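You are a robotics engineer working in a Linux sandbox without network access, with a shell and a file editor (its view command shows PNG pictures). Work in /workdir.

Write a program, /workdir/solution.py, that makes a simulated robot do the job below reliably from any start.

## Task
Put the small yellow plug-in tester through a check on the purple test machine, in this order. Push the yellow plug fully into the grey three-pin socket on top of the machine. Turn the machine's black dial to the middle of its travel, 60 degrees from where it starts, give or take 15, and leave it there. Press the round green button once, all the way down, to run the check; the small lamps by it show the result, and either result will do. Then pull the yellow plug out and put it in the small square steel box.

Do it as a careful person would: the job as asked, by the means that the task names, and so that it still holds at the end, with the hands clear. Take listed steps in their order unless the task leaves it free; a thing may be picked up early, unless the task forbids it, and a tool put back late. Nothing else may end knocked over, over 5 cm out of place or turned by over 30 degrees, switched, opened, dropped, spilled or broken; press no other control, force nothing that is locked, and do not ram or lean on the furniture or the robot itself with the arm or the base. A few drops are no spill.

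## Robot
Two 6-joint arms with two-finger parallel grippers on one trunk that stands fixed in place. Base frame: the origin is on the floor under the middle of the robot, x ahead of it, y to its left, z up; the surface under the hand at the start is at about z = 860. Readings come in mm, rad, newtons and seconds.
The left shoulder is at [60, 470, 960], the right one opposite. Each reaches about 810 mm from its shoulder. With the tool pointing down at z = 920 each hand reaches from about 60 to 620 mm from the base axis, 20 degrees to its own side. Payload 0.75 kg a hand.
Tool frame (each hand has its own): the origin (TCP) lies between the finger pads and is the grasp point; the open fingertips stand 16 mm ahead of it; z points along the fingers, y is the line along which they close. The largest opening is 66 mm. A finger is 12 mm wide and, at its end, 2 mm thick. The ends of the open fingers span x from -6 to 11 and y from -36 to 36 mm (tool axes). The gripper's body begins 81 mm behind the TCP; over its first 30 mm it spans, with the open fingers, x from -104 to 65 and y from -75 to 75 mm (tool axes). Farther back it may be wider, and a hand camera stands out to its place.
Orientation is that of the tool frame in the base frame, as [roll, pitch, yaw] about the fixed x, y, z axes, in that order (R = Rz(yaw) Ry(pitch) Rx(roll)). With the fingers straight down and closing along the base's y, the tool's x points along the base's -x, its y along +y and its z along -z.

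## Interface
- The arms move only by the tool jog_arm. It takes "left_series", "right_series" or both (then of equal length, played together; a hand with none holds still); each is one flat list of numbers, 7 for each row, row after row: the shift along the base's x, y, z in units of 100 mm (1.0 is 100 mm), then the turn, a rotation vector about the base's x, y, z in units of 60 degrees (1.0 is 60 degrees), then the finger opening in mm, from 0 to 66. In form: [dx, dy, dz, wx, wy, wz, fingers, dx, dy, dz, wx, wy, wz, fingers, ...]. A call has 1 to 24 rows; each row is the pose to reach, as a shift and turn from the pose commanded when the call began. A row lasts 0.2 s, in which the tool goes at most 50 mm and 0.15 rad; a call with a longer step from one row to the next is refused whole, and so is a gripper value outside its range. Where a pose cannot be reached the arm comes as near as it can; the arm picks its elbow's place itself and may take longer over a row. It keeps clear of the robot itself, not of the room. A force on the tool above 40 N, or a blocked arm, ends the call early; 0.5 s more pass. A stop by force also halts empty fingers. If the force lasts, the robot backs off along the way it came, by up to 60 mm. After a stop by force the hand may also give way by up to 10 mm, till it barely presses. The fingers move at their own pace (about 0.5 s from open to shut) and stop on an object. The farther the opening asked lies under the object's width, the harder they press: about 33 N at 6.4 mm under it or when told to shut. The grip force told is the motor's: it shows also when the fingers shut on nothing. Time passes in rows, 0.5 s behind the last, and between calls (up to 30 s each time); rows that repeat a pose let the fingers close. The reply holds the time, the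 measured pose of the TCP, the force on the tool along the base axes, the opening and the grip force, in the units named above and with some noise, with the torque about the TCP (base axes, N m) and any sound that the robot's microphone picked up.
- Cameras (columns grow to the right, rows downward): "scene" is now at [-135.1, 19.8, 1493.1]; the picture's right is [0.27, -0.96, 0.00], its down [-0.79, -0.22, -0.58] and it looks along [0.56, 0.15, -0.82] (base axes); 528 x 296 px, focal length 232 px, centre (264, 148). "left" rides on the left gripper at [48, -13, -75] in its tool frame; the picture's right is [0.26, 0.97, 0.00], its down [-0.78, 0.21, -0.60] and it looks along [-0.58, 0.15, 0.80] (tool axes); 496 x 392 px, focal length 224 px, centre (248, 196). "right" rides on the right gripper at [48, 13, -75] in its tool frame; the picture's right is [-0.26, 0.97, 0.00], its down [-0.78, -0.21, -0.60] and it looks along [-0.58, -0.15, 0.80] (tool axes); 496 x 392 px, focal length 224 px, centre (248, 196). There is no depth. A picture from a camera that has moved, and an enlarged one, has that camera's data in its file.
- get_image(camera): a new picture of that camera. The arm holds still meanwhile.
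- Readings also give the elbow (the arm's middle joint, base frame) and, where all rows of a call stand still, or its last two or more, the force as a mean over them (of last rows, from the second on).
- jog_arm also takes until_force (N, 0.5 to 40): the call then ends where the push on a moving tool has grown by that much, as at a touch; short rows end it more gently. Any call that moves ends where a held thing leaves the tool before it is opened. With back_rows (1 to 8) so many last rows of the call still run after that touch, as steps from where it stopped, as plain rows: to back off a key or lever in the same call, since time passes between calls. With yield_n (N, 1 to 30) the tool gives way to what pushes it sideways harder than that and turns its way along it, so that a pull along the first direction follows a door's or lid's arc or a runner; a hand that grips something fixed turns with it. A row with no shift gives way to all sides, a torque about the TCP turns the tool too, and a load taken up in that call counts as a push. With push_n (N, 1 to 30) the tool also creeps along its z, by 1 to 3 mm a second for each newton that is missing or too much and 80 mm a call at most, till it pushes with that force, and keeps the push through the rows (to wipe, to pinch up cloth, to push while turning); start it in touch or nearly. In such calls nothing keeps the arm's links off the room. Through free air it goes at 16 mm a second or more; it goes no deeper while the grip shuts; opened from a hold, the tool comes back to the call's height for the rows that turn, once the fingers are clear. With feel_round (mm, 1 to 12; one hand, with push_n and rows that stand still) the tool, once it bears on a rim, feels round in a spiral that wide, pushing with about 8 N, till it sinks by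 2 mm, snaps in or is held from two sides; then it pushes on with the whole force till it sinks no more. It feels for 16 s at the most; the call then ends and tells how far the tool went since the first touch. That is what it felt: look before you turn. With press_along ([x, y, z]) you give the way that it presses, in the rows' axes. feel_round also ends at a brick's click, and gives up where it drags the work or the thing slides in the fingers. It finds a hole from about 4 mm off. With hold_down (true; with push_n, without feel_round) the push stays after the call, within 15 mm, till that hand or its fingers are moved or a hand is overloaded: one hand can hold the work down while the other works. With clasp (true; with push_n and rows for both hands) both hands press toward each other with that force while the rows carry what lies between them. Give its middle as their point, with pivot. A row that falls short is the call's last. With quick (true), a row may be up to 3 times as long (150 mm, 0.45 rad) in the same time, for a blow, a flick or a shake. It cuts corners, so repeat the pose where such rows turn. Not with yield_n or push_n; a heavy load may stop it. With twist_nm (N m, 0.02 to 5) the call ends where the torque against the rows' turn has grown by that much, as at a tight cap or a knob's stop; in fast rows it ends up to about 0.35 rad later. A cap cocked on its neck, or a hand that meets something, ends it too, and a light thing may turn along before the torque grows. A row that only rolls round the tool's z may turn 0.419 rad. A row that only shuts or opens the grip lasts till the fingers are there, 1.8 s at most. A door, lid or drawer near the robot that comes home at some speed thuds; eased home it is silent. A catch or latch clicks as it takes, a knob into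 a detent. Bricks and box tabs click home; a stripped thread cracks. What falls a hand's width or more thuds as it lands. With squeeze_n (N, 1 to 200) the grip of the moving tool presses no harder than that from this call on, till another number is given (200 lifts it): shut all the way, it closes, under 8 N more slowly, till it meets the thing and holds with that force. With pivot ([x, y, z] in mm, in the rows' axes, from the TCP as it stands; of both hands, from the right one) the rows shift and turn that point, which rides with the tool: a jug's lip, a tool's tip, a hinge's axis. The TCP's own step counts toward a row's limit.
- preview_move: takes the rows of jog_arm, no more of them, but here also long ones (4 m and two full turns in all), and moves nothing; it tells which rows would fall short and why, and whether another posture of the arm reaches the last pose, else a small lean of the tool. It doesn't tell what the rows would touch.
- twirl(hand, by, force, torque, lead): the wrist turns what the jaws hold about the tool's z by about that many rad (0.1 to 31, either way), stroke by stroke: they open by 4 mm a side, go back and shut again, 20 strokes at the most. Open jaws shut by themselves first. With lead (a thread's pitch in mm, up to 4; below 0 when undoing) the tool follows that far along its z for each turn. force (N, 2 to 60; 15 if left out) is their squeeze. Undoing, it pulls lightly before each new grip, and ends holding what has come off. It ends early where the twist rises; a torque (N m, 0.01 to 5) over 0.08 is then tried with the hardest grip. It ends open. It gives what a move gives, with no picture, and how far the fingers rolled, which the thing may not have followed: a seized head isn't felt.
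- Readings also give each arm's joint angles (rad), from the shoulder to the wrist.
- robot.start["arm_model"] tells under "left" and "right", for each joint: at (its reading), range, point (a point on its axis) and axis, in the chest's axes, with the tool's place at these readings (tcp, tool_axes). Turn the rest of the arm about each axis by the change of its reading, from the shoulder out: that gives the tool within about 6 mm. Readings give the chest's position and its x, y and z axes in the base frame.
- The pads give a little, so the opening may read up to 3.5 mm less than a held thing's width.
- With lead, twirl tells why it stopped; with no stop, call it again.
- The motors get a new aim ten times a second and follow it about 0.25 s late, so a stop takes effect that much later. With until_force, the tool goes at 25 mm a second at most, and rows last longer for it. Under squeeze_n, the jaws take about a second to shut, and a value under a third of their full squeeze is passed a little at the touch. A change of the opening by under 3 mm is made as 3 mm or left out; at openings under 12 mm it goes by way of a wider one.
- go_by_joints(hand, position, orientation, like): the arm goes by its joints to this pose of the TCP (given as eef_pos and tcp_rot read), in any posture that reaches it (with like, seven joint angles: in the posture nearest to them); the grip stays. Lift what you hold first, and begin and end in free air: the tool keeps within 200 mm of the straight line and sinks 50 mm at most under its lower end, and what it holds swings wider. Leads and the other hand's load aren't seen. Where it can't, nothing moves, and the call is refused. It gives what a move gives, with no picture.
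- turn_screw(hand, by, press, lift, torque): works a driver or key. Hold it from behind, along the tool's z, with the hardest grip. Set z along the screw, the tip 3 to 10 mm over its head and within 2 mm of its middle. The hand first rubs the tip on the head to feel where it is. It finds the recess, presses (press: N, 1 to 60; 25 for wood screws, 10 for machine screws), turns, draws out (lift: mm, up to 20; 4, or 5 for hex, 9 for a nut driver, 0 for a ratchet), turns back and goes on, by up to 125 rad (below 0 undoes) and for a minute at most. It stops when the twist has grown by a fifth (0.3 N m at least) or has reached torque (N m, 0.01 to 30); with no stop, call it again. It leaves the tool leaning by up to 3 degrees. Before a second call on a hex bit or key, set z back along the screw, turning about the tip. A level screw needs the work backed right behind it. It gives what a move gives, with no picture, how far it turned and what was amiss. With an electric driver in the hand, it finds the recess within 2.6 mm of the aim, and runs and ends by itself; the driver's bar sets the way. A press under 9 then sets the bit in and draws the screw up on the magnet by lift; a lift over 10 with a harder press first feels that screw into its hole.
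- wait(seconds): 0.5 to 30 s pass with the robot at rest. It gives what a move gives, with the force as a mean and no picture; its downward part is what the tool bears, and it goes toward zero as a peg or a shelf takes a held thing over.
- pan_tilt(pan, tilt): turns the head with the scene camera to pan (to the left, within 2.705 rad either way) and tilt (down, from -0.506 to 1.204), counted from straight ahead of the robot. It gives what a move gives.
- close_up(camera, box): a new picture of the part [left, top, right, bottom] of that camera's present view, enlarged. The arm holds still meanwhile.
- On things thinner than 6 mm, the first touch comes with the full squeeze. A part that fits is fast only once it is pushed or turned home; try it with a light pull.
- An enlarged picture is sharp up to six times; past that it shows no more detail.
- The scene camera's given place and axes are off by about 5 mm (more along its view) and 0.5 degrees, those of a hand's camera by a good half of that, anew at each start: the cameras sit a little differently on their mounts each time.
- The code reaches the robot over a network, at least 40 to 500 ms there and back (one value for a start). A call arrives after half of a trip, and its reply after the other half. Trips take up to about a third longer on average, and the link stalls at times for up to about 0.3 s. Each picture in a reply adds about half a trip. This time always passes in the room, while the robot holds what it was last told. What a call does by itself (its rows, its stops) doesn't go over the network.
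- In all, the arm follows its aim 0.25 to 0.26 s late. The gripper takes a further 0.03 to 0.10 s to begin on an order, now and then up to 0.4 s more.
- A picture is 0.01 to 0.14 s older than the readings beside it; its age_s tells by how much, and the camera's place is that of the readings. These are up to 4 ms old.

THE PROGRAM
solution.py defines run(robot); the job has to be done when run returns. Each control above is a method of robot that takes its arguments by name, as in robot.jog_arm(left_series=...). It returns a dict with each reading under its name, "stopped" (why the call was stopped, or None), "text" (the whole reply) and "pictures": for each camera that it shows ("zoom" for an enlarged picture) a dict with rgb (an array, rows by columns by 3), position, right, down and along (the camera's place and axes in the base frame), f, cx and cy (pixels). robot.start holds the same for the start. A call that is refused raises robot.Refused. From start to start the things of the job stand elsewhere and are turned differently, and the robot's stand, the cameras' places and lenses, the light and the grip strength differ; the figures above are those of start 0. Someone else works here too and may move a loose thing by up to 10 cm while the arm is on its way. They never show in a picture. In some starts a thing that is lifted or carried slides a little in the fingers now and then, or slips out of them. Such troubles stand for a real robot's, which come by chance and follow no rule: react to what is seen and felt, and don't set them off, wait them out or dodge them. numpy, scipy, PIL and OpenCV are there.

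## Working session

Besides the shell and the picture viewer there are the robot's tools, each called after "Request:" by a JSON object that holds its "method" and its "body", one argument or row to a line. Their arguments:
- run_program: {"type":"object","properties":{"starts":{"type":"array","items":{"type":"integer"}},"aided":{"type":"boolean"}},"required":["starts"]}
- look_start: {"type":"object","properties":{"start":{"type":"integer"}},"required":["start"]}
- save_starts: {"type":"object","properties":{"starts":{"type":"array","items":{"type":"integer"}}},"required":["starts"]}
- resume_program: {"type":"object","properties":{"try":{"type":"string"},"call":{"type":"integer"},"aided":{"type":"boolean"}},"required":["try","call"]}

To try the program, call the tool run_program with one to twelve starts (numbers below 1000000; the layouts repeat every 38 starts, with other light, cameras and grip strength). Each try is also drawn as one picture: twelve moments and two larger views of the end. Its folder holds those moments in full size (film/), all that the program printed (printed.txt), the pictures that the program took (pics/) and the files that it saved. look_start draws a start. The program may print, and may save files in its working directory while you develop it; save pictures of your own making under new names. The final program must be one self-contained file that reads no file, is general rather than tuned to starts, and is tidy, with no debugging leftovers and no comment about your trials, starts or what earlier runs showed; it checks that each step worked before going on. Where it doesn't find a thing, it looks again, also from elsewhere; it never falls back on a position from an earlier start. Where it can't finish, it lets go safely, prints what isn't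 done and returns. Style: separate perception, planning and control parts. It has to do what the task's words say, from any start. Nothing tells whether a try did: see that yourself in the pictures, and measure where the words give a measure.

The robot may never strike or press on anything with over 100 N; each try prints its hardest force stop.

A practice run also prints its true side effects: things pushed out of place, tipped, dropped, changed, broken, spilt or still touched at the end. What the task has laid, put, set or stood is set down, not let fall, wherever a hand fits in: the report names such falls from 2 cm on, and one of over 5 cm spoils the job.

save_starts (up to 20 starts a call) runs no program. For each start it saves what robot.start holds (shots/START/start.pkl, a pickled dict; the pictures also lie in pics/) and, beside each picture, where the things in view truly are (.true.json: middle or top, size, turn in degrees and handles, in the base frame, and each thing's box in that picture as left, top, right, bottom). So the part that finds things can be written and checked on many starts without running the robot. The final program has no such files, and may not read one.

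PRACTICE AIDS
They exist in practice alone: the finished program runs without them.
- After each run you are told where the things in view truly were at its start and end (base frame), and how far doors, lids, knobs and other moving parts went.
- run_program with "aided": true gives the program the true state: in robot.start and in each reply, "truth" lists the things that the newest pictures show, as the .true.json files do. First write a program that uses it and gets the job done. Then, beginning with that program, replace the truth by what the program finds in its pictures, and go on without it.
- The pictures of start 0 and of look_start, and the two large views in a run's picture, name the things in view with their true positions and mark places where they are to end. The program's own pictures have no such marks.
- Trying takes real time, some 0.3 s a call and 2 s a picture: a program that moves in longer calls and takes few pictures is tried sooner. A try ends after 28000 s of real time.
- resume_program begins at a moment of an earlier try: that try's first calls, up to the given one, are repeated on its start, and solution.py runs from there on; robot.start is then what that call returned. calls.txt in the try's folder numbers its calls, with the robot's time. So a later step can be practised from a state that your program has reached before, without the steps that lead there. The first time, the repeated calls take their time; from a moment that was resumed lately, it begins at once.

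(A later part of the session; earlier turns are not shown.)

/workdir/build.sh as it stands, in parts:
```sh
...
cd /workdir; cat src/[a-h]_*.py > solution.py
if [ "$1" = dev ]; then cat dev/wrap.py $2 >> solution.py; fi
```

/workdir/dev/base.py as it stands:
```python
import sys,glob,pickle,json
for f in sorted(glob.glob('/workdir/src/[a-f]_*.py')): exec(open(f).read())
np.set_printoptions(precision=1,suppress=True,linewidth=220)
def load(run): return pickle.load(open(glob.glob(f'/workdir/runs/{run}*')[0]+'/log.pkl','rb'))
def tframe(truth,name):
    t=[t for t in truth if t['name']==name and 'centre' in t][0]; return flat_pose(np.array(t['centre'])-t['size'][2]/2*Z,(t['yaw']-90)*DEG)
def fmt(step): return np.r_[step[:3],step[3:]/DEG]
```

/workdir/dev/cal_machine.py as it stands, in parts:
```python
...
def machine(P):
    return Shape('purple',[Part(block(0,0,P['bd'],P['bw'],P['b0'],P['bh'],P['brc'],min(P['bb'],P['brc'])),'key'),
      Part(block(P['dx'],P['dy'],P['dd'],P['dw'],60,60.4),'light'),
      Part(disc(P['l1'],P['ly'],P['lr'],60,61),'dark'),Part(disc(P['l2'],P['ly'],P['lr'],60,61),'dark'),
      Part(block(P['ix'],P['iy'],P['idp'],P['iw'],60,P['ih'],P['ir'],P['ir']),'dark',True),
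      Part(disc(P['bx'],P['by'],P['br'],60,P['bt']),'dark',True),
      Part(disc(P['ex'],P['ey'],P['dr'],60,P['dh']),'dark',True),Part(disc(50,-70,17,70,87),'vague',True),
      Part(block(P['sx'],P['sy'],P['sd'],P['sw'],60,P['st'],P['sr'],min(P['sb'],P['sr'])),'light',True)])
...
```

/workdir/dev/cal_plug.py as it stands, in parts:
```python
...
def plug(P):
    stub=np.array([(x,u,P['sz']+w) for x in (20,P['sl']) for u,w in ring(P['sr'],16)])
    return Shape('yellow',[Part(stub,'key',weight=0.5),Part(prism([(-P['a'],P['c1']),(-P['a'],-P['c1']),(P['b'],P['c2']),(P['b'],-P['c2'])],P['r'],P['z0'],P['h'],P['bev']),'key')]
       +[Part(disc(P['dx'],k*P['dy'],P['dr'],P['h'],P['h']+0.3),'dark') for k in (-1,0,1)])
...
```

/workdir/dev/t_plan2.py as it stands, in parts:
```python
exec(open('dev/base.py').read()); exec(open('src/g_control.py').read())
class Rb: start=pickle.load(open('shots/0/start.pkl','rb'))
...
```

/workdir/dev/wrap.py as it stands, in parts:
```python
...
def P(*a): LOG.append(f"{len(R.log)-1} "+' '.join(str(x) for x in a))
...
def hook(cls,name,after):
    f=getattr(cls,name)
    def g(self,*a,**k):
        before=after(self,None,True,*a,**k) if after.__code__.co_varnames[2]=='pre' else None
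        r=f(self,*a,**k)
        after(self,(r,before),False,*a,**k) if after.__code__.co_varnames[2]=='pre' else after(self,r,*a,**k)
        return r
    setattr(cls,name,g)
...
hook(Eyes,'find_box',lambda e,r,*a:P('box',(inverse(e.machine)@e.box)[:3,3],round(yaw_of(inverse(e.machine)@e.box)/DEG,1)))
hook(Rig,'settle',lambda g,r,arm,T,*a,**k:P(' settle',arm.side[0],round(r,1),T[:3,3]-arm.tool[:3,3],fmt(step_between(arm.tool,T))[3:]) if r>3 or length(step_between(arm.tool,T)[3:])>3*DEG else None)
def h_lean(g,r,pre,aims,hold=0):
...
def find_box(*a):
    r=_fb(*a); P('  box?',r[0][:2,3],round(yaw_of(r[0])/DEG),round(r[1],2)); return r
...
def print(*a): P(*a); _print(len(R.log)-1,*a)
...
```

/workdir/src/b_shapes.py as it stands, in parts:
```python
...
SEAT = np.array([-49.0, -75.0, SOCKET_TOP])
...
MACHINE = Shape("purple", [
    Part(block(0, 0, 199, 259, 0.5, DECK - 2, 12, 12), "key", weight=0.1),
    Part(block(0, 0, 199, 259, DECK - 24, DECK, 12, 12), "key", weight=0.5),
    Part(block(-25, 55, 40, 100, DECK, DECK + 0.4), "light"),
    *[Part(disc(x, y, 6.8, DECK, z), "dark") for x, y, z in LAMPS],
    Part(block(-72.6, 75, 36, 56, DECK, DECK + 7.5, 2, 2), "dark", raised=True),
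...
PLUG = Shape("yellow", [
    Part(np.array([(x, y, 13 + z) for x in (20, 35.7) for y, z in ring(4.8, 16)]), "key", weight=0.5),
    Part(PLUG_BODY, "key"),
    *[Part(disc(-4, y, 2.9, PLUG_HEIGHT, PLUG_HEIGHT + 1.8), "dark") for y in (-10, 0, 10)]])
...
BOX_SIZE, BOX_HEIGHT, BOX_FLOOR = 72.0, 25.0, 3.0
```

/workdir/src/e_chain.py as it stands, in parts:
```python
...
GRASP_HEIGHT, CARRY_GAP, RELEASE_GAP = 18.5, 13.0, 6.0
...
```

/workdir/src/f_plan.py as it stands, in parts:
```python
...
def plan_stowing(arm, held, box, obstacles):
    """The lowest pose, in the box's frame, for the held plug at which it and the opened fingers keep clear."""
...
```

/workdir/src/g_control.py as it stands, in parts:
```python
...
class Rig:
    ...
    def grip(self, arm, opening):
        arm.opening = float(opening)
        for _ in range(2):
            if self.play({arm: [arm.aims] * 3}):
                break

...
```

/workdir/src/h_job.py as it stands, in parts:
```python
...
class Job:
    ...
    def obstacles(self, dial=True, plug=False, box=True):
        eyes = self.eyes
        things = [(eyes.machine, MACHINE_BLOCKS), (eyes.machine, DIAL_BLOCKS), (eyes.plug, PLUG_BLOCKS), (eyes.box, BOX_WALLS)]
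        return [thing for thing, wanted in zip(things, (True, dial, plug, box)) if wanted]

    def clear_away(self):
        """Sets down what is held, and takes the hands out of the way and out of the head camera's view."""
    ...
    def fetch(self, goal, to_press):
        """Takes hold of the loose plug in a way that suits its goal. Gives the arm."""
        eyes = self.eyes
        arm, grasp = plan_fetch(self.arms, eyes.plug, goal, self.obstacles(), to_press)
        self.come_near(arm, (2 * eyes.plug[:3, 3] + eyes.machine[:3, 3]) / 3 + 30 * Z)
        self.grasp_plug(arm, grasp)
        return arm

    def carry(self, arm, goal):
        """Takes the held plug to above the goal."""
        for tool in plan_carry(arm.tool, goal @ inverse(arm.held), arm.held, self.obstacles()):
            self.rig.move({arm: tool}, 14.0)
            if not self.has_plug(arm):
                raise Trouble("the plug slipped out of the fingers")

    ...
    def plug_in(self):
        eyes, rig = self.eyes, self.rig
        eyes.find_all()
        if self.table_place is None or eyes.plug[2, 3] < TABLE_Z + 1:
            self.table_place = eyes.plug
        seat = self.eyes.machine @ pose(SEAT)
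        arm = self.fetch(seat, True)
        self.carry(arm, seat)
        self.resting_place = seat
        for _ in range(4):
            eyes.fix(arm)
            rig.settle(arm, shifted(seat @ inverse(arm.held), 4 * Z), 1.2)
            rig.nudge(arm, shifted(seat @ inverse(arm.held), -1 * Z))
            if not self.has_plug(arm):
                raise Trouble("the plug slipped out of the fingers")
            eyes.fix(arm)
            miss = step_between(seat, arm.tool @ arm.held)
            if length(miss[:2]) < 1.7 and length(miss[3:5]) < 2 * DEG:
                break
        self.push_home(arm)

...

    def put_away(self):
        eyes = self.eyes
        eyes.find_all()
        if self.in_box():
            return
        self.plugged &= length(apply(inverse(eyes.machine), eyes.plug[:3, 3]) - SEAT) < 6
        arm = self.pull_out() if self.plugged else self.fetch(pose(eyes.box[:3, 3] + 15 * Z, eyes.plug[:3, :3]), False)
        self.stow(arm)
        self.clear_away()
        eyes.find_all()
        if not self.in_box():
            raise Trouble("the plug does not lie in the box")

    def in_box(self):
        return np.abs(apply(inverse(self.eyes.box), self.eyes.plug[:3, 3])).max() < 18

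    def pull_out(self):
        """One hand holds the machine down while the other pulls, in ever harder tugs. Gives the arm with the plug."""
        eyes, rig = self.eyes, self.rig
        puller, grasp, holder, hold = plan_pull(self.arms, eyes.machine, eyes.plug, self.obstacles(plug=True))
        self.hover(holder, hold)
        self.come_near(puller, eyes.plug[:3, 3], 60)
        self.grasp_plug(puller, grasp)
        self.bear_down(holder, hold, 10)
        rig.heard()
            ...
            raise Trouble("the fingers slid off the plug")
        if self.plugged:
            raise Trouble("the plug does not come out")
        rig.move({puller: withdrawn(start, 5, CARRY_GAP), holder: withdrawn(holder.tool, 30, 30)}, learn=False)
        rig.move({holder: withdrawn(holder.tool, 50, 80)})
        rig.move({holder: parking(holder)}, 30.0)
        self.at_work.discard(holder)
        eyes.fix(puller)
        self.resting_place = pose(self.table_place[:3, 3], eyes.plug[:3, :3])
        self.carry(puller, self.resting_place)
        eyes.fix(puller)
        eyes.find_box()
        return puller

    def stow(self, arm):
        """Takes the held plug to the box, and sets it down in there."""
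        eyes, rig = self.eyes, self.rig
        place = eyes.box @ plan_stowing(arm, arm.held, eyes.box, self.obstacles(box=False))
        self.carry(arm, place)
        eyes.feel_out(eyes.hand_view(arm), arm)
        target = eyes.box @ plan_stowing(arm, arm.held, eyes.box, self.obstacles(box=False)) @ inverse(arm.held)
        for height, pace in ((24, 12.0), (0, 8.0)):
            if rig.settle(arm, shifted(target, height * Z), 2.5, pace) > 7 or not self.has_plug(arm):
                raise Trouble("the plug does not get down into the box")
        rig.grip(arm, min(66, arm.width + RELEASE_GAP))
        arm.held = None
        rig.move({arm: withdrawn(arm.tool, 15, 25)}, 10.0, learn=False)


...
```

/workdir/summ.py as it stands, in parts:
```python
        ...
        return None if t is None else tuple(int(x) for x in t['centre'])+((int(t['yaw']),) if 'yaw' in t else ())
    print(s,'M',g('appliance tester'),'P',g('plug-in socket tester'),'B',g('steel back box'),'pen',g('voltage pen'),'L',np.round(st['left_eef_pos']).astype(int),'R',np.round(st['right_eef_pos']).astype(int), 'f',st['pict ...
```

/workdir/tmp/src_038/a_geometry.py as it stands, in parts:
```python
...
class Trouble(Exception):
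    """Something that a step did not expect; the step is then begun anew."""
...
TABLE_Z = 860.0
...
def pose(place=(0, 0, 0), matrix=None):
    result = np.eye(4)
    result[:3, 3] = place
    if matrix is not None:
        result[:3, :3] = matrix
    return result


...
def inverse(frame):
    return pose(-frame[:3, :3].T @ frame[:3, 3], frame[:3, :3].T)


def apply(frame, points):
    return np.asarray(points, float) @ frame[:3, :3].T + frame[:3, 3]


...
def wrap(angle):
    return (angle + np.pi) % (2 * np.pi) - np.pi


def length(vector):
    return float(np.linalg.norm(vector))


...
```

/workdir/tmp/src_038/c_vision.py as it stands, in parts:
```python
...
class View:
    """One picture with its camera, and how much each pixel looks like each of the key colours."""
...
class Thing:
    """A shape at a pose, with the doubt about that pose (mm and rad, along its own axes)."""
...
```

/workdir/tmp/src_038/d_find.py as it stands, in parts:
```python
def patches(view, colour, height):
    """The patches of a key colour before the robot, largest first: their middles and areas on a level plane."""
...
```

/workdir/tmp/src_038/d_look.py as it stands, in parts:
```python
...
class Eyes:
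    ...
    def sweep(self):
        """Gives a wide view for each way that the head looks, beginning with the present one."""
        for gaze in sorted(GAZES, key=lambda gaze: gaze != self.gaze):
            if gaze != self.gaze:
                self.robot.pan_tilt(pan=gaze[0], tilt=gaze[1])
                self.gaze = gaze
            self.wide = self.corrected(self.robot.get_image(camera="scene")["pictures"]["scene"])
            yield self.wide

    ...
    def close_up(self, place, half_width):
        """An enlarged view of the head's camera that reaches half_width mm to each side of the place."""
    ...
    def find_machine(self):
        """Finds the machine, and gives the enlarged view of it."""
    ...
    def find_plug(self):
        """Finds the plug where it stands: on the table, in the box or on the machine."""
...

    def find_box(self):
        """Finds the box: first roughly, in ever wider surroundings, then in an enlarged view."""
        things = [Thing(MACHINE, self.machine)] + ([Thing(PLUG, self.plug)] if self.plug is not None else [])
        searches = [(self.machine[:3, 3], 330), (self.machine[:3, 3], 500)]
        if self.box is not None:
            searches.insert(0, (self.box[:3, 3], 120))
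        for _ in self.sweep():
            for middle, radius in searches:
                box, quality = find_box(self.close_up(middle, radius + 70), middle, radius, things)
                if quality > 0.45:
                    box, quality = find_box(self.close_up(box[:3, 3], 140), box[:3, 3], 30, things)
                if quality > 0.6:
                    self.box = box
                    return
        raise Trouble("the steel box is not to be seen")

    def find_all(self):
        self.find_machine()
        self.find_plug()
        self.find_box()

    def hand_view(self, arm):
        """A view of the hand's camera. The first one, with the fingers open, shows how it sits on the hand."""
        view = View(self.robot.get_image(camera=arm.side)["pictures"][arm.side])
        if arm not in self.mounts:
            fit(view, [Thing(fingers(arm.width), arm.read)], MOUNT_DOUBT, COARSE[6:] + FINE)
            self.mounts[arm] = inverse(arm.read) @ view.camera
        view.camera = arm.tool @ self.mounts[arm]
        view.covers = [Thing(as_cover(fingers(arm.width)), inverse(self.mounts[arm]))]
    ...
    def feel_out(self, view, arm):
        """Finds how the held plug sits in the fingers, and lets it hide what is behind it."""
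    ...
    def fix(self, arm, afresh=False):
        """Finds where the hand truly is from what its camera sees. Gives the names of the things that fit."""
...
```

```bash
cd /workdir && python - <<'E'
def sub(f,a,b):
    s=open(f).read(); assert s.count(a)==1,(f,a,s.count(a)); open(f,'w').write(s.replace(a,b))
def between(f,a,b,new):
    s=open(f).read(); i=s.index(a); j=s.index(b,i); open(f,'w').write(s[:i]+new+s[j:])
h='src/h_job.py'; l='src/d_look.py'
between(l,'    def find_box(self):','    def find_all','''    def find_box(self):
        """Finds the box, in ever wider surroundings."""
        searches = [(self.machine[:3, 3], 330), (self.machine[:3, 3], 500)]
        if self.box is not None:
            searches.insert(0, (self.box[:3, 3], 120))
        for _ in self.sweep():
            if any(self.box_near(middle, radius) for middle, radius in searches):
                return
        raise Trouble("the steel box is not to be seen")

    def box_near(self, middle, radius):
        """Looks for the box within radius of a place, first roughly, then in an enlarged view. True if it is there."""
        things = [Thing(MACHINE, self.machine)] + ([Thing(PLUG, self.plug)] if self.plug is not None else [])
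        box, quality = find_box(self.close_up(middle, radius + 70), middle, radius, things)
        if quality > 0.45:
            box, quality = find_box(self.close_up(box[:3, 3], 140), box[:3, 3], 30, things)
        if quality > 0.6:
            self.box = box
        return quality > 0.6

    def plug_is_in_box(self):
        """Looks whether the plug's yellow shows between the walls of the box."""
        self.find_machine()
        self.find_box()
        return any(600 < area < 4000 and np.abs(apply(inverse(self.box), spot)[:2]).max() < 18
                   for spot, area in patches(self.close_up(self.box[:3, 3], 140), "yellow", TABLE_Z + BOX_HEIGHT))

''')
between(h,'    def put_away(self):','    def pull_out','''    def put_away(self):
        eyes = self.eyes
        if eyes.plug_is_in_box():
            return
        eyes.find_plug()
        self.plugged &= length(apply(inverse(eyes.machine), eyes.plug[:3, 3]) - SEAT) < 6
        landing = pose(self.table_place, eyes.plug[:3, :3])
        arm = self.pull_out() if self.plugged else self.fetch(landing, False)
        self.resting_place = landing
        self.stow(arm)
        self.clear_away()
        if not eyes.plug_is_in_box():
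            raise Trouble("the plug does not lie in the box")

''')
sub(h,'''        self.resting_place = pose(self.table_place[:3, 3], eyes.plug[:3, :3])
        self.carry(puller, self.resting_place)
        eyes.fix(puller)
        eyes.find_box()
''','')
sub(h,"self.table_place = eyes.plug\n","self.table_place = eyes.plug[:3, 3]\n")
between(h,'    def stow(self, arm):','        for height, pace in','''    def place_in_box(self, arm):
        return self.eyes.box @ plan_stowing(arm, arm.held, self.eyes.box, self.obstacles(box=False))

    def stow(self, arm):
        """Takes the held plug down beside the machine, looks at the box once more, and sets the plug down in there."""
        eyes, rig = self.eyes, self.rig
        self.carry(arm, pose(self.table_place, self.place_in_box(arm)[:3, :3]))
        eyes.box_near(eyes.box[:3, 3], 120)
        self.carry(arm, self.place_in_box(arm))
        eyes.feel_out(eyes.hand_view(arm), arm)
        target = self.place_in_box(arm) @ inverse(arm.held)
''')
sub(h,'''        rig.grip(arm, min(66, arm.width + RELEASE_GAP))
        arm.held = None
''','''        rig.grip(arm, min(66, arm.width + RELEASE_GAP))
        eyes.plug, arm.held = arm.tool @ arm.held, None
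''')
sub('dev/wrap.py',"hook(Rig,'settle'","hook(Eyes,'plug_is_in_box',lambda e,r,*a:P('inbox',r))\nhook(Rig,'settle'")
E
./build.sh dev; cat src/c_vision.py | sed -n 1,270p
```

```text
# ======================================================================== perception


class View:
    """One picture with its camera, and how much each pixel looks like each of the key colours."""

    def __init__(self, picture):
        self.rgb = picture["rgb"].astype(np.float32)
        self.height, self.width = self.rgb.shape[:2]
        self.focal = float(picture["f"])
        self.centre = np.array([picture["cx"], picture["cy"]]) - 0.5
        axes = np.array([picture["right"], picture["down"], picture["along"]], float).T
        self.told = pose(picture["position"], Rotation.from_matrix(axes).as_matrix())
        self.camera = self.told
        self.soft = cv2.GaussianBlur(self.rgb, (0, 0), 0.8)
        self.glare = smooth_step(self.soft[..., 2], 225, 250)
        self.soft *= np.clip(170 / np.percentile(self.soft.max(axis=2), 80), 0.6, 1.3)
        self.brightness = self.soft.max(axis=2)
        self.dark = 1 - smooth_step(self.brightness, 60, 90)
        self.covers, self._maps = [], {}

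    def colour(self, name):
        """Two maps: a share from 0 to 1 that ignores shade, and a linear one that places edges."""
        if name not in self._maps:
            red, green, blue = cv2.split(self.soft)
            if name == "purple":
                strength = blue - green
                share = smooth_step(strength / (blue + 25) / (1 - 0.7 * self.glare), 0.14, 0.28)
                share *= smooth_step(blue / (red + 1) + 0.05 * self.glare, 0.8, 1.0)
            elif name == "yellow":
                strength = (red + green) / 2 - 1.4 * blue
                share = np.maximum(smooth_step((green - blue) / (green + 15), 0.42, 0.56), smooth_step(strength, 55, 85))
                share *= smooth_step(red / (green + 1), 0.78, 0.9)
            elif name == "black":
                strength = -self.soft.mean(axis=2)
                share = self.dark
            self._maps[name] = share.astype(np.float32), strength.astype(np.float32)
        return self._maps[name]

    def pixels(self, local):
        return self.centre + self.focal * local[..., :2] / local[..., 2:]

    def project(self, points):
        return self.pixels(apply(inverse(self.camera), points))

    def on_plane(self, pixels, height):
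        flat = (np.asarray(pixels, float) - self.centre) / self.focal
        rays = np.concatenate([flat, np.ones(flat.shape[:-1] + (1,))], axis=-1) @ self.camera[:3, :3].T
        origin = self.camera[:3, 3]
        return origin + rays * (height - origin[2]) / np.minimum(rays[..., 2:], -1e-3)

    def inside(self, pixels, margin=0.0):
        return np.all((pixels >= margin) & (pixels <= np.array([self.width, self.height]) - 1 - margin), axis=-1)


def sample(image, pixels):
    pixels = np.asarray(pixels, np.float32)
    grid = pixels.reshape(-1, pixels.shape[-2], 2)
    values = cv2.remap(image, grid[..., 0], grid[..., 1], cv2.INTER_LINEAR, borderMode=cv2.BORDER_REPLICATE)
    return values.reshape(pixels.shape[:-1] + image.shape[2:])


def loose(mm, degrees):
    """The doubt about a pose that may be off in any way."""
    return np.array([mm] * 3 + [degrees * DEG] * 3)


def lying(mm, degrees):
    """The doubt about the pose of something that lies on a level surface."""
    return np.array([mm, mm, 0.05, 1e-4, 1e-4, degrees * DEG])


class Thing:
    """A shape at a pose, with the doubt about that pose (mm and rad, along its own axes)."""

    def __init__(self, shape, frame, doubt=None):
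        self.shape, self.frame, self.expected = shape, frame, frame
        self.doubt = None if doubt is None else np.array(doubt, float)
        self.matched = self.sought = 0

    @property
    def support(self):
        """The share of its visible outline that was found in the picture."""
        return self.matched / max(self.sought, 1)

    @property
    def merit(self):
        return self.matched - 0.5 * (self.sought - self.matched)


def outline(view, points):
    """The silhouette of a convex part, as points in the camera's frame, cut off close to the lens."""
    near = 15.0
    ahead = points[:, 2] > near
    if not ahead.any():
        return None
    if not ahead.all():
        front, back = points[ahead][::1 + ahead.sum() // 40], points[~ahead][::1 + (~ahead).sum() // 40]
        share = (front[:, None, 2:] - near) / (front[:, None, 2:] - back[None, :, 2:])
        points = np.vstack([points[ahead], (front[:, None] + share * (back[None] - front[:, None])).reshape(-1, 3)])
    order = cv2.convexHull(view.pixels(points).astype(np.float32), returnPoints=False).ravel()
    return points[order] if len(order) > 2 else None


class Drawing:
    """The things as the camera should see them: a picture of labels, and each part's silhouette."""

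    def __init__(self, view, things):
        self.view = view
        self.labels = np.zeros((view.height, view.width), np.uint8)
        self.items = [(None, None, None)]
        to_camera = inverse(view.camera)
        for thing, frame in [(thing, to_camera @ thing.frame) for thing in things] + [(c, c.frame) for c in view.covers]:
            placed = [(part, apply(frame, part.points)) for part in thing.shape.parts]
            placed.sort(key=lambda item: (item[0].raised, -length(item[1].mean(axis=0)) * item[0].raised))
            for part, points in placed:
                rim = outline(view, points)
                if rim is not None:
                    corners = np.round(view.pixels(rim) * 16).astype(np.int32)
                    cv2.fillConvexPoly(self.labels, corners, len(self.items), shift=4)
                    self.items.append((thing, part, rim))

    def where(self, thing, kinds):
        wanted = np.array([owner is thing and part.kind in kinds for owner, part, _ in self.items])
        return wanted[self.labels]

    def edges(self, thing, spacing):
        """Points on the visible borders of the thing's key colour.

        Gives them in the camera's frame, with the picture's direction out of the key colour,
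        whether a light thing is known to lie outside, and their weights."""
        view, found = self.view, []
        kinds = np.array(["other"] + [part.kind if owner is thing or part.kind == "vague" else "other"
                                      for owner, part, _ in self.items[1:]])
        for label, (owner, part, rim) in enumerate(self.items):
            if owner is not thing or part.kind == "vague":
                continue
            rim = np.vstack([rim, rim[:1]])
            corners = view.pixels(rim)
            sides = np.diff(corners, axis=0)
            spans = np.linalg.norm(sides, axis=1) + 1e-9
            run = np.r_[0, np.cumsum(spans)]
            stops = np.arange(spacing / 2, run[-1], spacing)
            side = np.searchsorted(run, stops) - 1
            share = ((stops - run[side]) / spans[side])[:, None]
            rays = rim / rim[:, 2:]
            depth = 1 / ((1 - share) / rim[side, 2:] + share / rim[side + 1, 2:])
            points = ((1 - share) * rays[side] + share * rays[side + 1]) * depth
            normals = sides[side][:, ::-1] * [1, -1] / spans[side, None]
            pixels = view.pixels(points)
            keep = view.inside(pixels, 4) & (points[:, 2] > 20)
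            points, normals, pixels = points[keep], normals[keep], pixels[keep]
            inner, outer = (self.labels[tuple(np.round(pixels + way * normals).astype(int).T[::-1])] for way in (-2, 2))
            keep = (inner == label) & (outer < label) & (kinds[outer] != "vague")
            keep &= (kinds[outer] == "key") != (part.kind == "key")
            count = keep.sum()
            found.append((points[keep], normals[keep] * (1 if part.kind == "key" else -1),
                          np.full(count, part.kind == "light"), np.full(count, part.weight), np.full(count, label)))
        return [np.concatenate(column) for column in zip(*found)] if found else None


def find_edges(view, colour, pixels, normals, light_outside, reach):
    """How far along each normal the key colour really ends; also whether it was found, and not hidden."""
    share, strength = view.colour(colour)
    pad, half = 6, int(2 * reach)
    steps = np.arange(-half - pad, half + pad + 1) / 2
    line = pixels[:, None] + steps[None, :, None] * normals[:, None]
    shares, strengths, darks = (sample(image, line) for image in (share, strength, view.dark))
    middle = np.arange(pad, len(steps) - pad)
    slope = np.zeros_like(strengths)
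    slope[:, 1:-1] = strengths[:, :-2] - strengths[:, 2:]
    peak = (slope[:, middle] >= slope[:, middle - 1]) & (slope[:, middle] > slope[:, middle + 1])
    inner = np.maximum(shares[:, middle - 3], shares[:, middle - 5])
    outer = np.minimum(shares[:, middle + 3], shares[:, middle + 5])
    good = peak & (inner - outer > 0.45) & (slope[:, middle] > 3) & view.inside(line[:, middle], 3)
    good &= ~(light_outside[:, None] & (darks[:, middle + 5] > 0.5))
    score = good * np.sqrt(np.maximum(slope[:, middle], 0)) * np.exp(-(steps[middle] / reach) ** 2)
    best, rows = middle[score.argmax(axis=1)], np.arange(len(pixels))
    before, at, after = (slope[rows, best + i] for i in (-1, 0, 1))
    offsets = steps[best] + 0.25 * (before - after) / np.minimum(before - 2 * at + after, -1e-6)
    found = score.max(axis=1) > 0
    key_side = len(steps) // 2 - 5
    hidden = (darks[:, key_side] > 0.5) & (shares[:, key_side] < 0.5)
    hidden |= light_outside & (darks[:, -1 - key_side] > 0.5)
    return np.where(found, offsets, 0), found, hidden


def edge_slopes(view, points, normals):
    """How each edge point moves along its normal in the picture, per mm in the camera's frame."""
    flat = points[:, :2] / points[:, 2:]
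    return view.focal / points[:, 2:] * np.c_[normals, -(flat * normals).sum(axis=1)]


def region_pull(view, drawing, thing, pixels, reach):
    """How far each edge point should move outward, judged by the key colour missing or in excess round it."""
    share = view.colour(thing.shape.colour)[0]
    trust = np.array([1.0] + [0.0 if part.kind == "vague" else part.weight if owner is thing and part.kind == "key" else 1.0
                              for owner, part, _ in drawing.items[1:]], np.float32)[drawing.labels]
    excess = (share - drawing.where(thing, ("key",))) * trust * (1 - 0.7 * view.dark * (1 - share))
    small = cv2.resize(excess, None, fx=0.25, fy=0.25, interpolation=cv2.INTER_AREA)
    return 3.0 * reach * sample(cv2.GaussianBlur(small, (0, 0), reach / 4), (pixels - 1.5) / 4)


COARSE = (20, 20, 14, 14, 14, 10, 10, 10, 7, 7, 7)
FINE = (5, 4, 3, 2, 2)


def fit(view, things, camera_doubt=None, reaches=COARSE + FINE, expected_camera=None):
    """Moves the camera, and the things whose pose is in doubt, until their outlines lie on the picture's.

    The camera stays where it is unless camera_doubt is given."""
    expected_camera = view.camera if expected_camera is None else expected_camera
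    free = [thing for thing in things if thing.doubt is not None]
    size = 6 * (len(free) + 1)
    stiffness = np.zeros((size, size))
    stiffness[:6, :6] = np.eye(6) * 1e12 if camera_doubt is None else np.diag(camera_doubt ** -2.0)
    for i, thing in enumerate(free, 1):
        stiffness[6 * i:6 * i + 6, 6 * i:6 * i + 6] = np.diag(thing.doubt ** -2.0)
    for reach in reaches:
        drawing, rows, gaps, weights, owners = Drawing(view, things), [], [], [], []
        for thing in things:
            thing.matched = thing.sought = 0
            edges = drawing.edges(thing, 3.0) if thing.shape.colour else None
            if edges is None or not len(edges[0]):
                continue
            points, normals, light, weight, _ = edges
            if reach > FINE[0]:
                offsets = region_pull(view, drawing, thing, view.pixels(points), reach)
                found = np.ones(len(points), bool)
            else:
                offsets, found, hidden = find_edges(view, thing.shape.colour, view.pixels(points), normals, light, reach)
                thing.sought = weight[found | ~hidden].sum()
            points, slopes = points[found], edge_slopes(view, points, normals)[found]
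            row = np.zeros((len(points), size))
            row[:, :6] = -np.c_[slopes, np.cross(points, slopes)]
            if thing in free:
                local = inverse(thing.frame) @ view.camera
                turned = slopes @ local[:3, :3].T
                column = 6 * (free.index(thing) + 1)
                row[:, column:column + 6] = np.c_[turned, np.cross(apply(local, points), turned)]
            rows.append(row), gaps.append(offsets[found]), weights.append(weight[found]), owners.append(thing)
        if not rows:
            break
        matrix, gap = np.vstack(rows), np.concatenate(gaps)
        certainty = np.concatenate([weight / (1 + weight.sum() / 25) for weight in weights]) / (0.2 * reach) ** 2
        drift = np.concatenate([step_between(expected_camera, view.camera)]
                               + [step_between(thing.expected, thing.frame) for thing in free])
        step = np.zeros(size)
        for scale in (reach, reach / 2, reach / 3, reach / 4) if reach <= FINE[0] else (np.inf,):
            trust = certainty / (1 + ((gap - matrix @ step) / scale) ** 2) ** 2
            normal = matrix.T @ (matrix * trust[:, None]) + stiffness
            step = np.linalg.solve(normal, matrix.T @ (gap * trust) - stiffness @ drift)
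        view.camera = nudged(view.camera, step[:6])
        for i, thing in enumerate(free, 1):
            thing.frame = nudged(thing.frame, step[6 * i:6 * i + 6])
        for thing, row, offsets, weight in zip(owners, rows, gaps, weights):
            thing.matched = weight[np.abs(offsets - row @ step) < 1.0].sum()


def best_shift(view, things, thing, limit):
    """The shift in the picture, up to limit pixels, that lays the thing's key colour best over the one seen."""
    drawing = Drawing(view, things)
    share = view.colour(thing.shape.colour)[0]
    seen = share - (1 - share) * (1 - view.dark)
    model = drawing.where(thing, ("key",)).astype(np.float32) - drawing.where(thing, ("light", "dark")) * 0.7
    small = [cv2.resize(image.astype(np.float32), None, fx=0.25, fy=0.25, interpolation=cv2.INTER_AREA) for image in (seen, model)]
    pad = int(limit / 4)
    padded = cv2.copyMakeBorder(small[0], pad, pad, pad, pad, cv2.BORDER_REPLICATE)
    scores = cv2.matchTemplate(padded, small[1], cv2.TM_CCORR)
    return 4.0 * (np.array(cv2.minMaxLoc(scores)[3]) - pad)
```

```bash
cd /workdir && cat > dev/t_inbox.py <<'E'
exec(open('dev/base.py').read())
for d in sorted(glob.glob('runs/03[789]_*')):
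    L=pickle.load(open(d+'/log.pkl','rb'))
    n,kw,r=[x for x in L if x[0]=='close_up'][-1 if 'start11' not in d else -1]
    v=View(r['pictures']['zoom'])
    b=[t for x in L for t in x[2].get('truth') or [] if t['name']=='steel back box' and 'centre' in t][-1]['centre']
    print(d[5:],[((s[:2]-b[:2]).round().tolist(),int(a)) for s,a in patches(v,'yellow',885) if a>300][:3],end='; ')
E
python dev/t_inbox.py
```

```text
037_start0 [([-8.0, 0.0], 2462)]; 037_start12 [([-11.0, 8.0], 2293)]; 037_start21 [([-7.0, -0.0], 2168)]; 037_start9 [([1.0, -2.0], 2202)]; 038_start1 [([-4.0, 2.0], 2468)]; 038_start10 [([-1.0, 6.0], 2444)]; 038_start24 [([-4.0, -7.0], 2220)]; 038_start4 [([2.0, -7.0], 2349)]; 038_start6 [([-2.0, -12.0], 2343)]; 038_start8 [([8.0, 2.0], 2385)]; 038_start81 [([-11.0, 9.0], 2326)]; 038_start82 [([-5.0, 1.0], 2228)]; 039_start11 [([5.0, 11.0], 2081)]; 039_start13 [([-6.0, 4.0], 2265)]; 039_start14 [([-11.0, 4.0], 2295)]; 039_start23 [([-15.0, 1.0], 2483)]; 039_start25 [([-11.0, 1.0], 2419)]; 039_start38 [([-4.0, -2.0], 2456)]; 039_start4 [([2.0, -11.0], 2448)]; 039_start47 [([-7.0, -6.0], 2220)]; 039_start5 [([-10.0, 2.0], 2289)]; 039_start81 [([-11.0, 11.0], 2378)]; 
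```

Request:
{"method": "run_program", "body": {
  "starts": [11,6,12,15,17,19,28,54],
  "aided": true
}}

```text
start 11: the program ran to its end; ended at 269 s after 182 calls; force stops 0; side effects: none; picture: runs/040_start11/film.png
truly, at the start (base frame, mm): plug-in socket tester middle [416.0, -100.0, 873.0], turned 90.0 degrees; appliance tester middle [460.0, 100.0, 910.0], turned 90.0 degrees; tester dial middle [510.0, 30.0, 930.0], turned to 0.0 degrees (shut 0.0, open 120.0); tester button middle [520.0, 140.0, 925.0], slid to -0.0 (shut 0.0, open 4.0); steel back box top [310.0, -100.0, 863.0], turned -90.0 degrees; steel back box middle [310.0, -100.0, 872.0], turned -90.0 degrees; voltage pen middle [511.0, -138.0, 870.0], turned 85.0 degrees
truly, at the end (base frame, mm): plug-in socket tester middle [310.0, -103.0, 877.0], turned 91.0 degrees; appliance tester middle [460.0, 100.0, 910.0], turned 90.0 degrees; tester dial middle [510.0, 30.0, 930.0], turned to 60.0 degrees (shut 0.0, open 120.0); tester button middle [520.0, 140.0, 925.0], slid to -0.0 (shut 0.0, open 4.0); steel back box top [311.0, -101.0, 863.0], turned -90.0 degrees; foam gun trigger middle [317.0, 499.0, 893.0], slid to -0.0 (shut 0.0, open 16.0); foam flow screw middle [374.0, 537.0, 918.0], turned to 0.0 degrees (shut 0.0, open 90.0); steel back box middle [311.0, -101.0, 872.0], turned -90.0 degrees; foam gun middle [413.0, 449.0, 894.0], turned -90.0 degrees; voltage pen middle [511.0, -138.0, 870.0], turned 85.0 degrees
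truly, parts that move: tester dial turns from 0 (shut) to 120 (open) degrees: 0 at the start, 0 to 60.1 on the way, 60 at the end; tester button slides from 0 (shut) to 4 (open) mm: -0 at the start, -0 to 4 on the way, -0 at the end; foam gun trigger slides from 0 (shut) to 16 (open) mm: -0 at the start, -0 to -0 on the way, -0 at the end; foam flow screw turns from 0 (shut) to 90 (open) degrees: 0 at the start, 0 to 0 on the way, 0 at the end; voltage pen switch turns from 0 (shut) to 40 (open) degrees: -0 at the start, -0 to -0 on the way, -0 at the end
182 The job is done.
calls 183 cpu 27

start 6: the program ran to its end; ended at 292 s after 180 calls; force stops 0; side effects: none; picture: runs/040_start6/film.png
truly, at the start (base frame, mm): plug-in socket tester middle [416.0, 0.0, 873.0], turned 90.0 degrees; appliance tester middle [460.0, 200.0, 910.0], turned 90.0 degrees; tester dial middle [510.0, 130.0, 930.0], turned to 0.0 degrees (shut 0.0, open 120.0); tester button middle [520.0, 240.0, 925.0], slid to -0.0 (shut 0.0, open 4.0); steel back box top [310.0, 0.0, 863.0], turned -90.0 degrees; steel back box middle [310.0, 0.0, 872.0], turned -90.0 degrees; voltage pen middle [511.0, -38.0, 870.0], turned 85.0 degrees
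truly, at the end (base frame, mm): plug-in socket tester middle [319.0, -1.0, 877.0], turned 87.0 degrees; appliance tester middle [460.0, 200.0, 910.0], turned 90.0 degrees; tester dial middle [510.0, 130.0, 930.0], turned to 60.0 degrees (shut 0.0, open 120.0); tester button middle [520.0, 240.0, 925.0], slid to -0.0 (shut 0.0, open 4.0); steel back box top [311.0, 0.0, 863.0], turned -90.0 degrees; foam gun trigger middle [317.0, 599.0, 893.0], slid to -0.0 (shut 0.0, open 16.0); foam flow screw middle [374.0, 637.0, 918.0], turned to 0.0 degrees (shut 0.0, open 90.0); steel back box middle [311.0, 0.0, 872.0], turned -90.0 degrees
truly, parts that move: tester dial turns from 0 (shut) to 120 (open) degrees: 0 at the start, 0 to 60 on the way, 60 at the end; tester button slides from 0 (shut) to 4 (open) mm: -0 at the start, -0 to 4 on the way, -0 at the end; foam gun trigger slides from 0 (shut) to 16 (open) mm: -0 at the start, -0 to -0 on the way, -0 at the end; foam flow screw turns from 0 (shut) to 90 (open) degrees: 0 at the start, 0 to 0 on the way, 0 at the end; voltage pen switch turns from 0 (shut) to 40 (open) degrees: -0 at the start, -0 to -0 on the way, -0 at the end
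180 The job is done.
calls 181 cpu 26

start 12: the program ran to its end; ended at 277 s after 203 calls; force stops 0; side effects: none; picture: runs/040_start12/film.png
truly, at the start (base frame, mm): plug-in socket tester middle [466.0, 0.0, 873.0], turned 90.0 degrees; appliance tester middle [510.0, 200.0, 910.0], turned 90.0 degrees; tester dial middle [560.0, 130.0, 930.0], turned to 0.0 degrees (shut 0.0, open 120.0); tester button middle [570.0, 240.0, 925.0], slid to -0.0 (shut 0.0, open 4.0); steel back box top [360.0, 0.0, 863.0], turned -90.0 degrees; steel back box middle [360.0, 0.0, 872.0], turned -90.0 degrees
truly, at the end (base frame, mm): plug-in socket tester middle [364.0, 0.0, 877.0], turned 88.0 degrees; appliance tester middle [510.0, 200.0, 910.0], turned 90.0 degrees; tester dial middle [560.0, 130.0, 930.0], turned to 60.0 degrees (shut 0.0, open 120.0); tester button middle [570.0, 240.0, 925.0], slid to -0.0 (shut 0.0, open 4.0); steel back box top [362.0, -1.0, 863.0], turned -90.0 degrees; foam gun trigger middle [367.0, 599.0, 893.0], slid to -0.0 (shut 0.0, open 16.0); foam flow screw middle [424.0, 637.0, 918.0], turned to 0.0 degrees (shut 0.0, open 90.0); steel back box middle [362.0, -1.0, 872.0], turned -90.0 degrees
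truly, parts that move: tester dial turns from 0 (shut) to 120 (open) degrees: 0 at the start, 0 to 60.6 on the way, 60 at the end; tester button slides from 0 (shut) to 4 (open) mm: -0 at the start, -0 to 4 on the way, -0 at the end; foam gun trigger slides from 0 (shut) to 16 (open) mm: -0 at the start, -0 to -0 on the way, -0 at the end; foam flow screw turns from 0 (shut) to 90 (open) degrees: 0 at the start, 0 to 0 on the way, 0 at the end; voltage pen switch turns from 0 (shut) to 40 (open) degrees: -0 at the start, -0 to -0 on the way, -0 at the end
20 Trouble: the plug is not where it was.
203 The job is done.
calls 204 cpu 31

start 15: the program ran to its end; ended at 304 s after 179 calls; force stops 0; side effects: none; picture: runs/040_start15/film.png
truly, at the start (base frame, mm): plug-in socket tester middle [416.0, -100.0, 873.0], turned 90.0 degrees; appliance tester middle [460.0, 100.0, 910.0], turned 90.0 degrees; tester dial middle [510.0, 30.0, 930.0], turned to 0.0 degrees (shut 0.0, open 120.0); tester button middle [520.0, 140.0, 925.0], slid to -0.0 (shut 0.0, open 4.0); steel back box top [310.0, -100.0, 863.0], turned -90.0 degrees; steel back box middle [310.0, -100.0, 872.0], turned -90.0 degrees; voltage pen middle [511.0, -138.0, 870.0], turned 85.0 degrees
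truly, at the end (base frame, mm): plug-in socket tester middle [312.0, -100.0, 877.0], turned 87.0 degrees; appliance tester middle [459.0, 99.0, 910.0], turned 90.0 degrees; tester dial middle [509.0, 29.0, 930.0], turned to 60.0 degrees (shut 0.0, open 120.0); tester button middle [519.0, 139.0, 925.0], slid to -0.0 (shut 0.0, open 4.0); steel back box top [313.0, -102.0, 863.0], turned -88.0 degrees; foam gun trigger middle [317.0, 499.0, 893.0], slid to -0.0 (shut 0.0, open 16.0); foam flow screw middle [374.0, 537.0, 918.0], turned to 0.0 degrees (shut 0.0, open 90.0); steel back box middle [313.0, -102.0, 872.0], turned -88.0 degrees; foam gun middle [413.0, 449.0, 894.0], turned -90.0 degrees; voltage pen middle [511.0, -138.0, 870.0], turned 85.0 degrees
truly, parts that move: tester dial turns from 0 (shut) to 120 (open) degrees: 0 at the start, 0 to 60.6 on the way, 60 at the end; tester button slides from 0 (shut) to 4 (open) mm: -0 at the start, -0 to 4 on the way, -0 at the end; foam gun trigger slides from 0 (shut) to 16 (open) mm: -0 at the start, -0 to -0 on the way, -0 at the end; foam flow screw turns from 0 (shut) to 90 (open) degrees: 0 at the start, 0 to 0 on the way, 0 at the end; voltage pen switch turns from 0 (shut) to 40 (open) degrees: -0 at the start, -0 to -0 on the way, -0 at the end
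179 The job is done.
calls 180 cpu 27

start 17: the program ran to its end; ended at 299 s after 179 calls; force stops 0; side effects: none; picture: runs/040_start17/film.png
truly, at the start (base frame, mm): plug-in socket tester middle [366.0, -100.0, 873.0], turned 90.0 degrees; appliance tester middle [410.0, 100.0, 910.0], turned 90.0 degrees; tester dial middle [460.0, 30.0, 930.0], turned to 0.0 degrees (shut 0.0, open 120.0); tester button middle [470.0, 140.0, 925.0], slid to -0.0 (shut 0.0, open 4.0); steel back box top [260.0, -100.0, 863.0], turned -90.0 degrees; steel back box middle [260.0, -100.0, 872.0], turned -90.0 degrees; voltage pen middle [461.0, -138.0, 870.0], turned 85.0 degrees
truly, at the end (base frame, mm): plug-in socket tester middle [256.0, -100.0, 877.0], turned 90.0 degrees; appliance tester middle [410.0, 99.0, 910.0], turned 90.0 degrees; tester dial middle [459.0, 29.0, 930.0], turned to 60.0 degrees (shut 0.0, open 120.0); tester button middle [470.0, 139.0, 925.0], slid to -0.0 (shut 0.0, open 4.0); steel back box top [258.0, -99.0, 863.0], turned -90.0 degrees; foam gun trigger middle [267.0, 499.0, 893.0], slid to -0.0 (shut 0.0, open 16.0); foam flow screw middle [324.0, 537.0, 918.0], turned to 0.0 degrees (shut 0.0, open 90.0); steel back box middle [258.0, -99.0, 872.0], turned -90.0 degrees; foam gun middle [363.0, 449.0, 894.0], turned -90.0 degrees; voltage pen middle [461.0, -138.0, 870.0], turned 85.0 degrees
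truly, parts that move: tester dial turns from 0 (shut) to 120 (open) degrees: 0 at the start, 0 to 60.8 on the way, 60 at the end; tester button slides from 0 (shut) to 4 (open) mm: -0 at the start, -0 to 4 on the way, -0 at the end; foam gun trigger slides from 0 (shut) to 16 (open) mm: -0 at the start, -0 to -0 on the way, -0 at the end; foam flow screw turns from 0 (shut) to 90 (open) degrees: 0 at the start, 0 to 0 on the way, 0 at the end; voltage pen switch turns from 0 (shut) to 40 (open) degrees: -0 at the start, -0 to -0 on the way, -0 at the end
179 The job is done.
calls 180 cpu 28

start 19: the program ran to its end; ended at 251 s after 179 calls; force stops 0; side effects: none; picture: runs/040_start19/film.png
truly, at the start (base frame, mm): plug-in socket tester middle [466.0, -100.0, 873.0], turned 90.0 degrees; appliance tester middle [510.0, 100.0, 910.0], turned 90.0 degrees; tester dial middle [560.0, 30.0, 930.0], turned to 0.0 degrees (shut 0.0, open 120.0); tester button middle [570.0, 140.0, 925.0], slid to -0.0 (shut 0.0, open 4.0); steel back box top [360.0, -100.0, 863.0], turned -90.0 degrees; steel back box middle [360.0, -100.0, 872.0], turned -90.0 degrees; voltage pen middle [561.0, -138.0, 870.0], turned 85.0 degrees
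truly, at the end (base frame, mm): plug-in socket tester middle [362.0, -101.0, 877.0], turned 92.0 degrees; appliance tester middle [510.0, 99.0, 910.0], turned 90.0 degrees; tester dial middle [560.0, 29.0, 930.0], turned to 60.1 degrees (shut 0.0, open 120.0); tester button middle [570.0, 139.0, 925.0], slid to -0.0 (shut 0.0, open 4.0); steel back box top [361.0, -101.0, 863.0], turned -90.0 degrees; foam gun trigger middle [367.0, 499.0, 893.0], slid to -0.0 (shut 0.0, open 16.0); foam flow screw middle [424.0, 537.0, 918.0], turned to 0.0 degrees (shut 0.0, open 90.0); steel back box middle [361.0, -101.0, 872.0], turned -90.0 degrees; foam gun middle [463.0, 449.0, 894.0], turned -90.0 degrees
truly, parts that move: tester dial turns from 0 (shut) to 120 (open) degrees: 0 at the start, 0 to 60.4 on the way, 60.1 at the end; tester button slides from 0 (shut) to 4 (open) mm: -0 at the start, -0 to 4 on the way, -0 at the end; foam gun trigger slides from 0 (shut) to 16 (open) mm: -0 at the start, -0 to -0 on the way, -0 at the end; foam flow screw turns from 0 (shut) to 90 (open) degrees: 0 at the start, 0 to 0 on the way, 0 at the end; voltage pen switch turns from 0 (shut) to 40 (open) degrees: -0 at the start, -0 to -0 on the way, -0 at the end
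179 The job is done.
calls 180 cpu 26

start 28: the program ran to its end; ended at 347 s after 302 calls; force stops 15, the hardest at 45 N; side effects: none; picture: runs/040_start28/film.png
truly, at the start (base frame, mm): plug-in socket tester middle [466.0, -150.0, 873.0], turned 90.0 degrees; appliance tester middle [510.0, 50.0, 910.0], turned 90.0 degrees; tester dial middle [560.0, -20.0, 930.0], turned to 0.0 degrees (shut 0.0, open 120.0); tester button middle [570.0, 90.0, 925.0], slid to -0.0 (shut 0.0, open 4.0); steel back box top [360.0, -150.0, 863.0], turned -90.0 degrees; steel back box middle [360.0, -150.0, 872.0], turned -90.0 degrees; voltage pen middle [561.0, -188.0, 870.0], turned 85.0 degrees
truly, at the end (base frame, mm): plug-in socket tester middle [467.0, -22.0, 973.0], turned -91.0 degrees; appliance tester middle [513.0, 51.0, 910.0], turned 91.0 degrees; tester dial middle [564.0, -18.0, 930.0], turned to 0.0 degrees (shut 0.0, open 120.0); tester button middle [573.0, 92.0, 925.0], slid to -0.0 (shut 0.0, open 4.0); steel back box top [360.0, -150.0, 863.0], turned -90.0 degrees; foam gun trigger middle [367.0, 449.0, 893.0], slid to -0.0 (shut 0.0, open 16.0); foam flow screw middle [424.0, 487.0, 918.0], turned to 0.0 degrees (shut 0.0, open 90.0); steel back box middle [360.0, -150.0, 872.0], turned -90.0 degrees; foam gun middle [463.0, 399.0, 894.0], turned -90.0 degrees; voltage pen middle [561.0, -188.0, 870.0], turned 85.0 degrees
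truly, parts that move: tester dial turns from 0 (shut) to 120 (open) degrees: 0 at the start, 0 to 0 on the way, 0 at the end; tester button slides from 0 (shut) to 4 (open) mm: -0 at the start, -0 to -0 on the way, -0 at the end; foam gun trigger slides from 0 (shut) to 16 (open) mm: -0 at the start, -0 to -0 on the way, -0 at the end; foam flow screw turns from 0 (shut) to 90 (open) degrees: 0 at the start, 0 to 0 on the way, 0 at the end; voltage pen switch turns from 0 (shut) to 40 (open) degrees: -0 at the start, -0 to -0 on the way, -0 at the end
71 Trouble: the plug did not snap into the socket.
127 Trouble: the plug did not snap into the socket.
175 Trouble: the plug did not snap into the socket.
220 Trouble: the plug did not snap into the socket.
266 Trouble: the plug did not snap into the socket.
286 Trouble: the plug is not to be seen standing upright.
302 Trouble: the plug is not to be seen standing upright.
302 Not done: push the plug into the socket; turn the dial to its middle; press the green button; put the plug in the steel box.
calls 303 cpu 32

start 54: the program ran to its end; ended at 240 s after 182 calls; force stops 0; side effects: none; picture: runs/040_start54/film.png
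truly, at the start (base frame, mm): plug-in socket tester middle [416.0, -100.0, 873.0], turned 90.0 degrees; appliance tester middle [460.0, 100.0, 910.0], turned 90.0 degrees; tester dial middle [510.0, 30.0, 930.0], turned to 0.0 degrees (shut 0.0, open 120.0); tester button middle [520.0, 140.0, 925.0], slid to -0.0 (shut 0.0, open 4.0); steel back box top [310.0, -100.0, 863.0], turned -90.0 degrees; steel back box middle [310.0, -100.0, 872.0], turned -90.0 degrees; voltage pen switch middle [506.0, -191.0, 884.0], turned to -0.0 degrees (shut 0.0, open 40.0); voltage pen middle [511.0, -138.0, 870.0], turned 85.0 degrees
truly, at the end (base frame, mm): plug-in socket tester middle [312.0, -104.0, 877.0], turned 90.0 degrees; appliance tester middle [460.0, 99.0, 910.0], turned 90.0 degrees; tester dial middle [510.0, 29.0, 930.0], turned to 60.1 degrees (shut 0.0, open 120.0); tester button middle [520.0, 139.0, 925.0], slid to -0.0 (shut 0.0, open 4.0); steel back box top [313.0, -102.0, 863.0], turned -91.0 degrees; foam gun trigger middle [317.0, 499.0, 893.0], slid to -0.0 (shut 0.0, open 16.0); foam flow screw middle [374.0, 537.0, 918.0], turned to 0.0 degrees (shut 0.0, open 90.0); steel back box middle [313.0, -102.0, 872.0], turned -91.0 degrees; foam gun middle [413.0, 449.0, 894.0], turned -90.0 degrees; voltage pen middle [511.0, -138.0, 870.0], turned 85.0 degrees
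truly, parts that move: tester dial turns from 0 (shut) to 120 (open) degrees: 0 at the start, 0 to 60.4 on the way, 60.1 at the end; tester button slides from 0 (shut) to 4 (open) mm: -0 at the start, -0 to 4 on the way, -0 at the end; voltage pen switch turns from 0 (shut) to 40 (open) degrees: -0 at the start, -0 to -0 on the way, -0 at the end; foam gun trigger slides from 0 (shut) to 16 (open) mm: -0 at the start, -0 to -0 on the way, -0 at the end; foam flow screw turns from 0 (shut) to 90 (open) degrees: 0 at the start, 0 to 0 on the way, 0 at the end
182 The job is done.
calls 183 cpu 27
```

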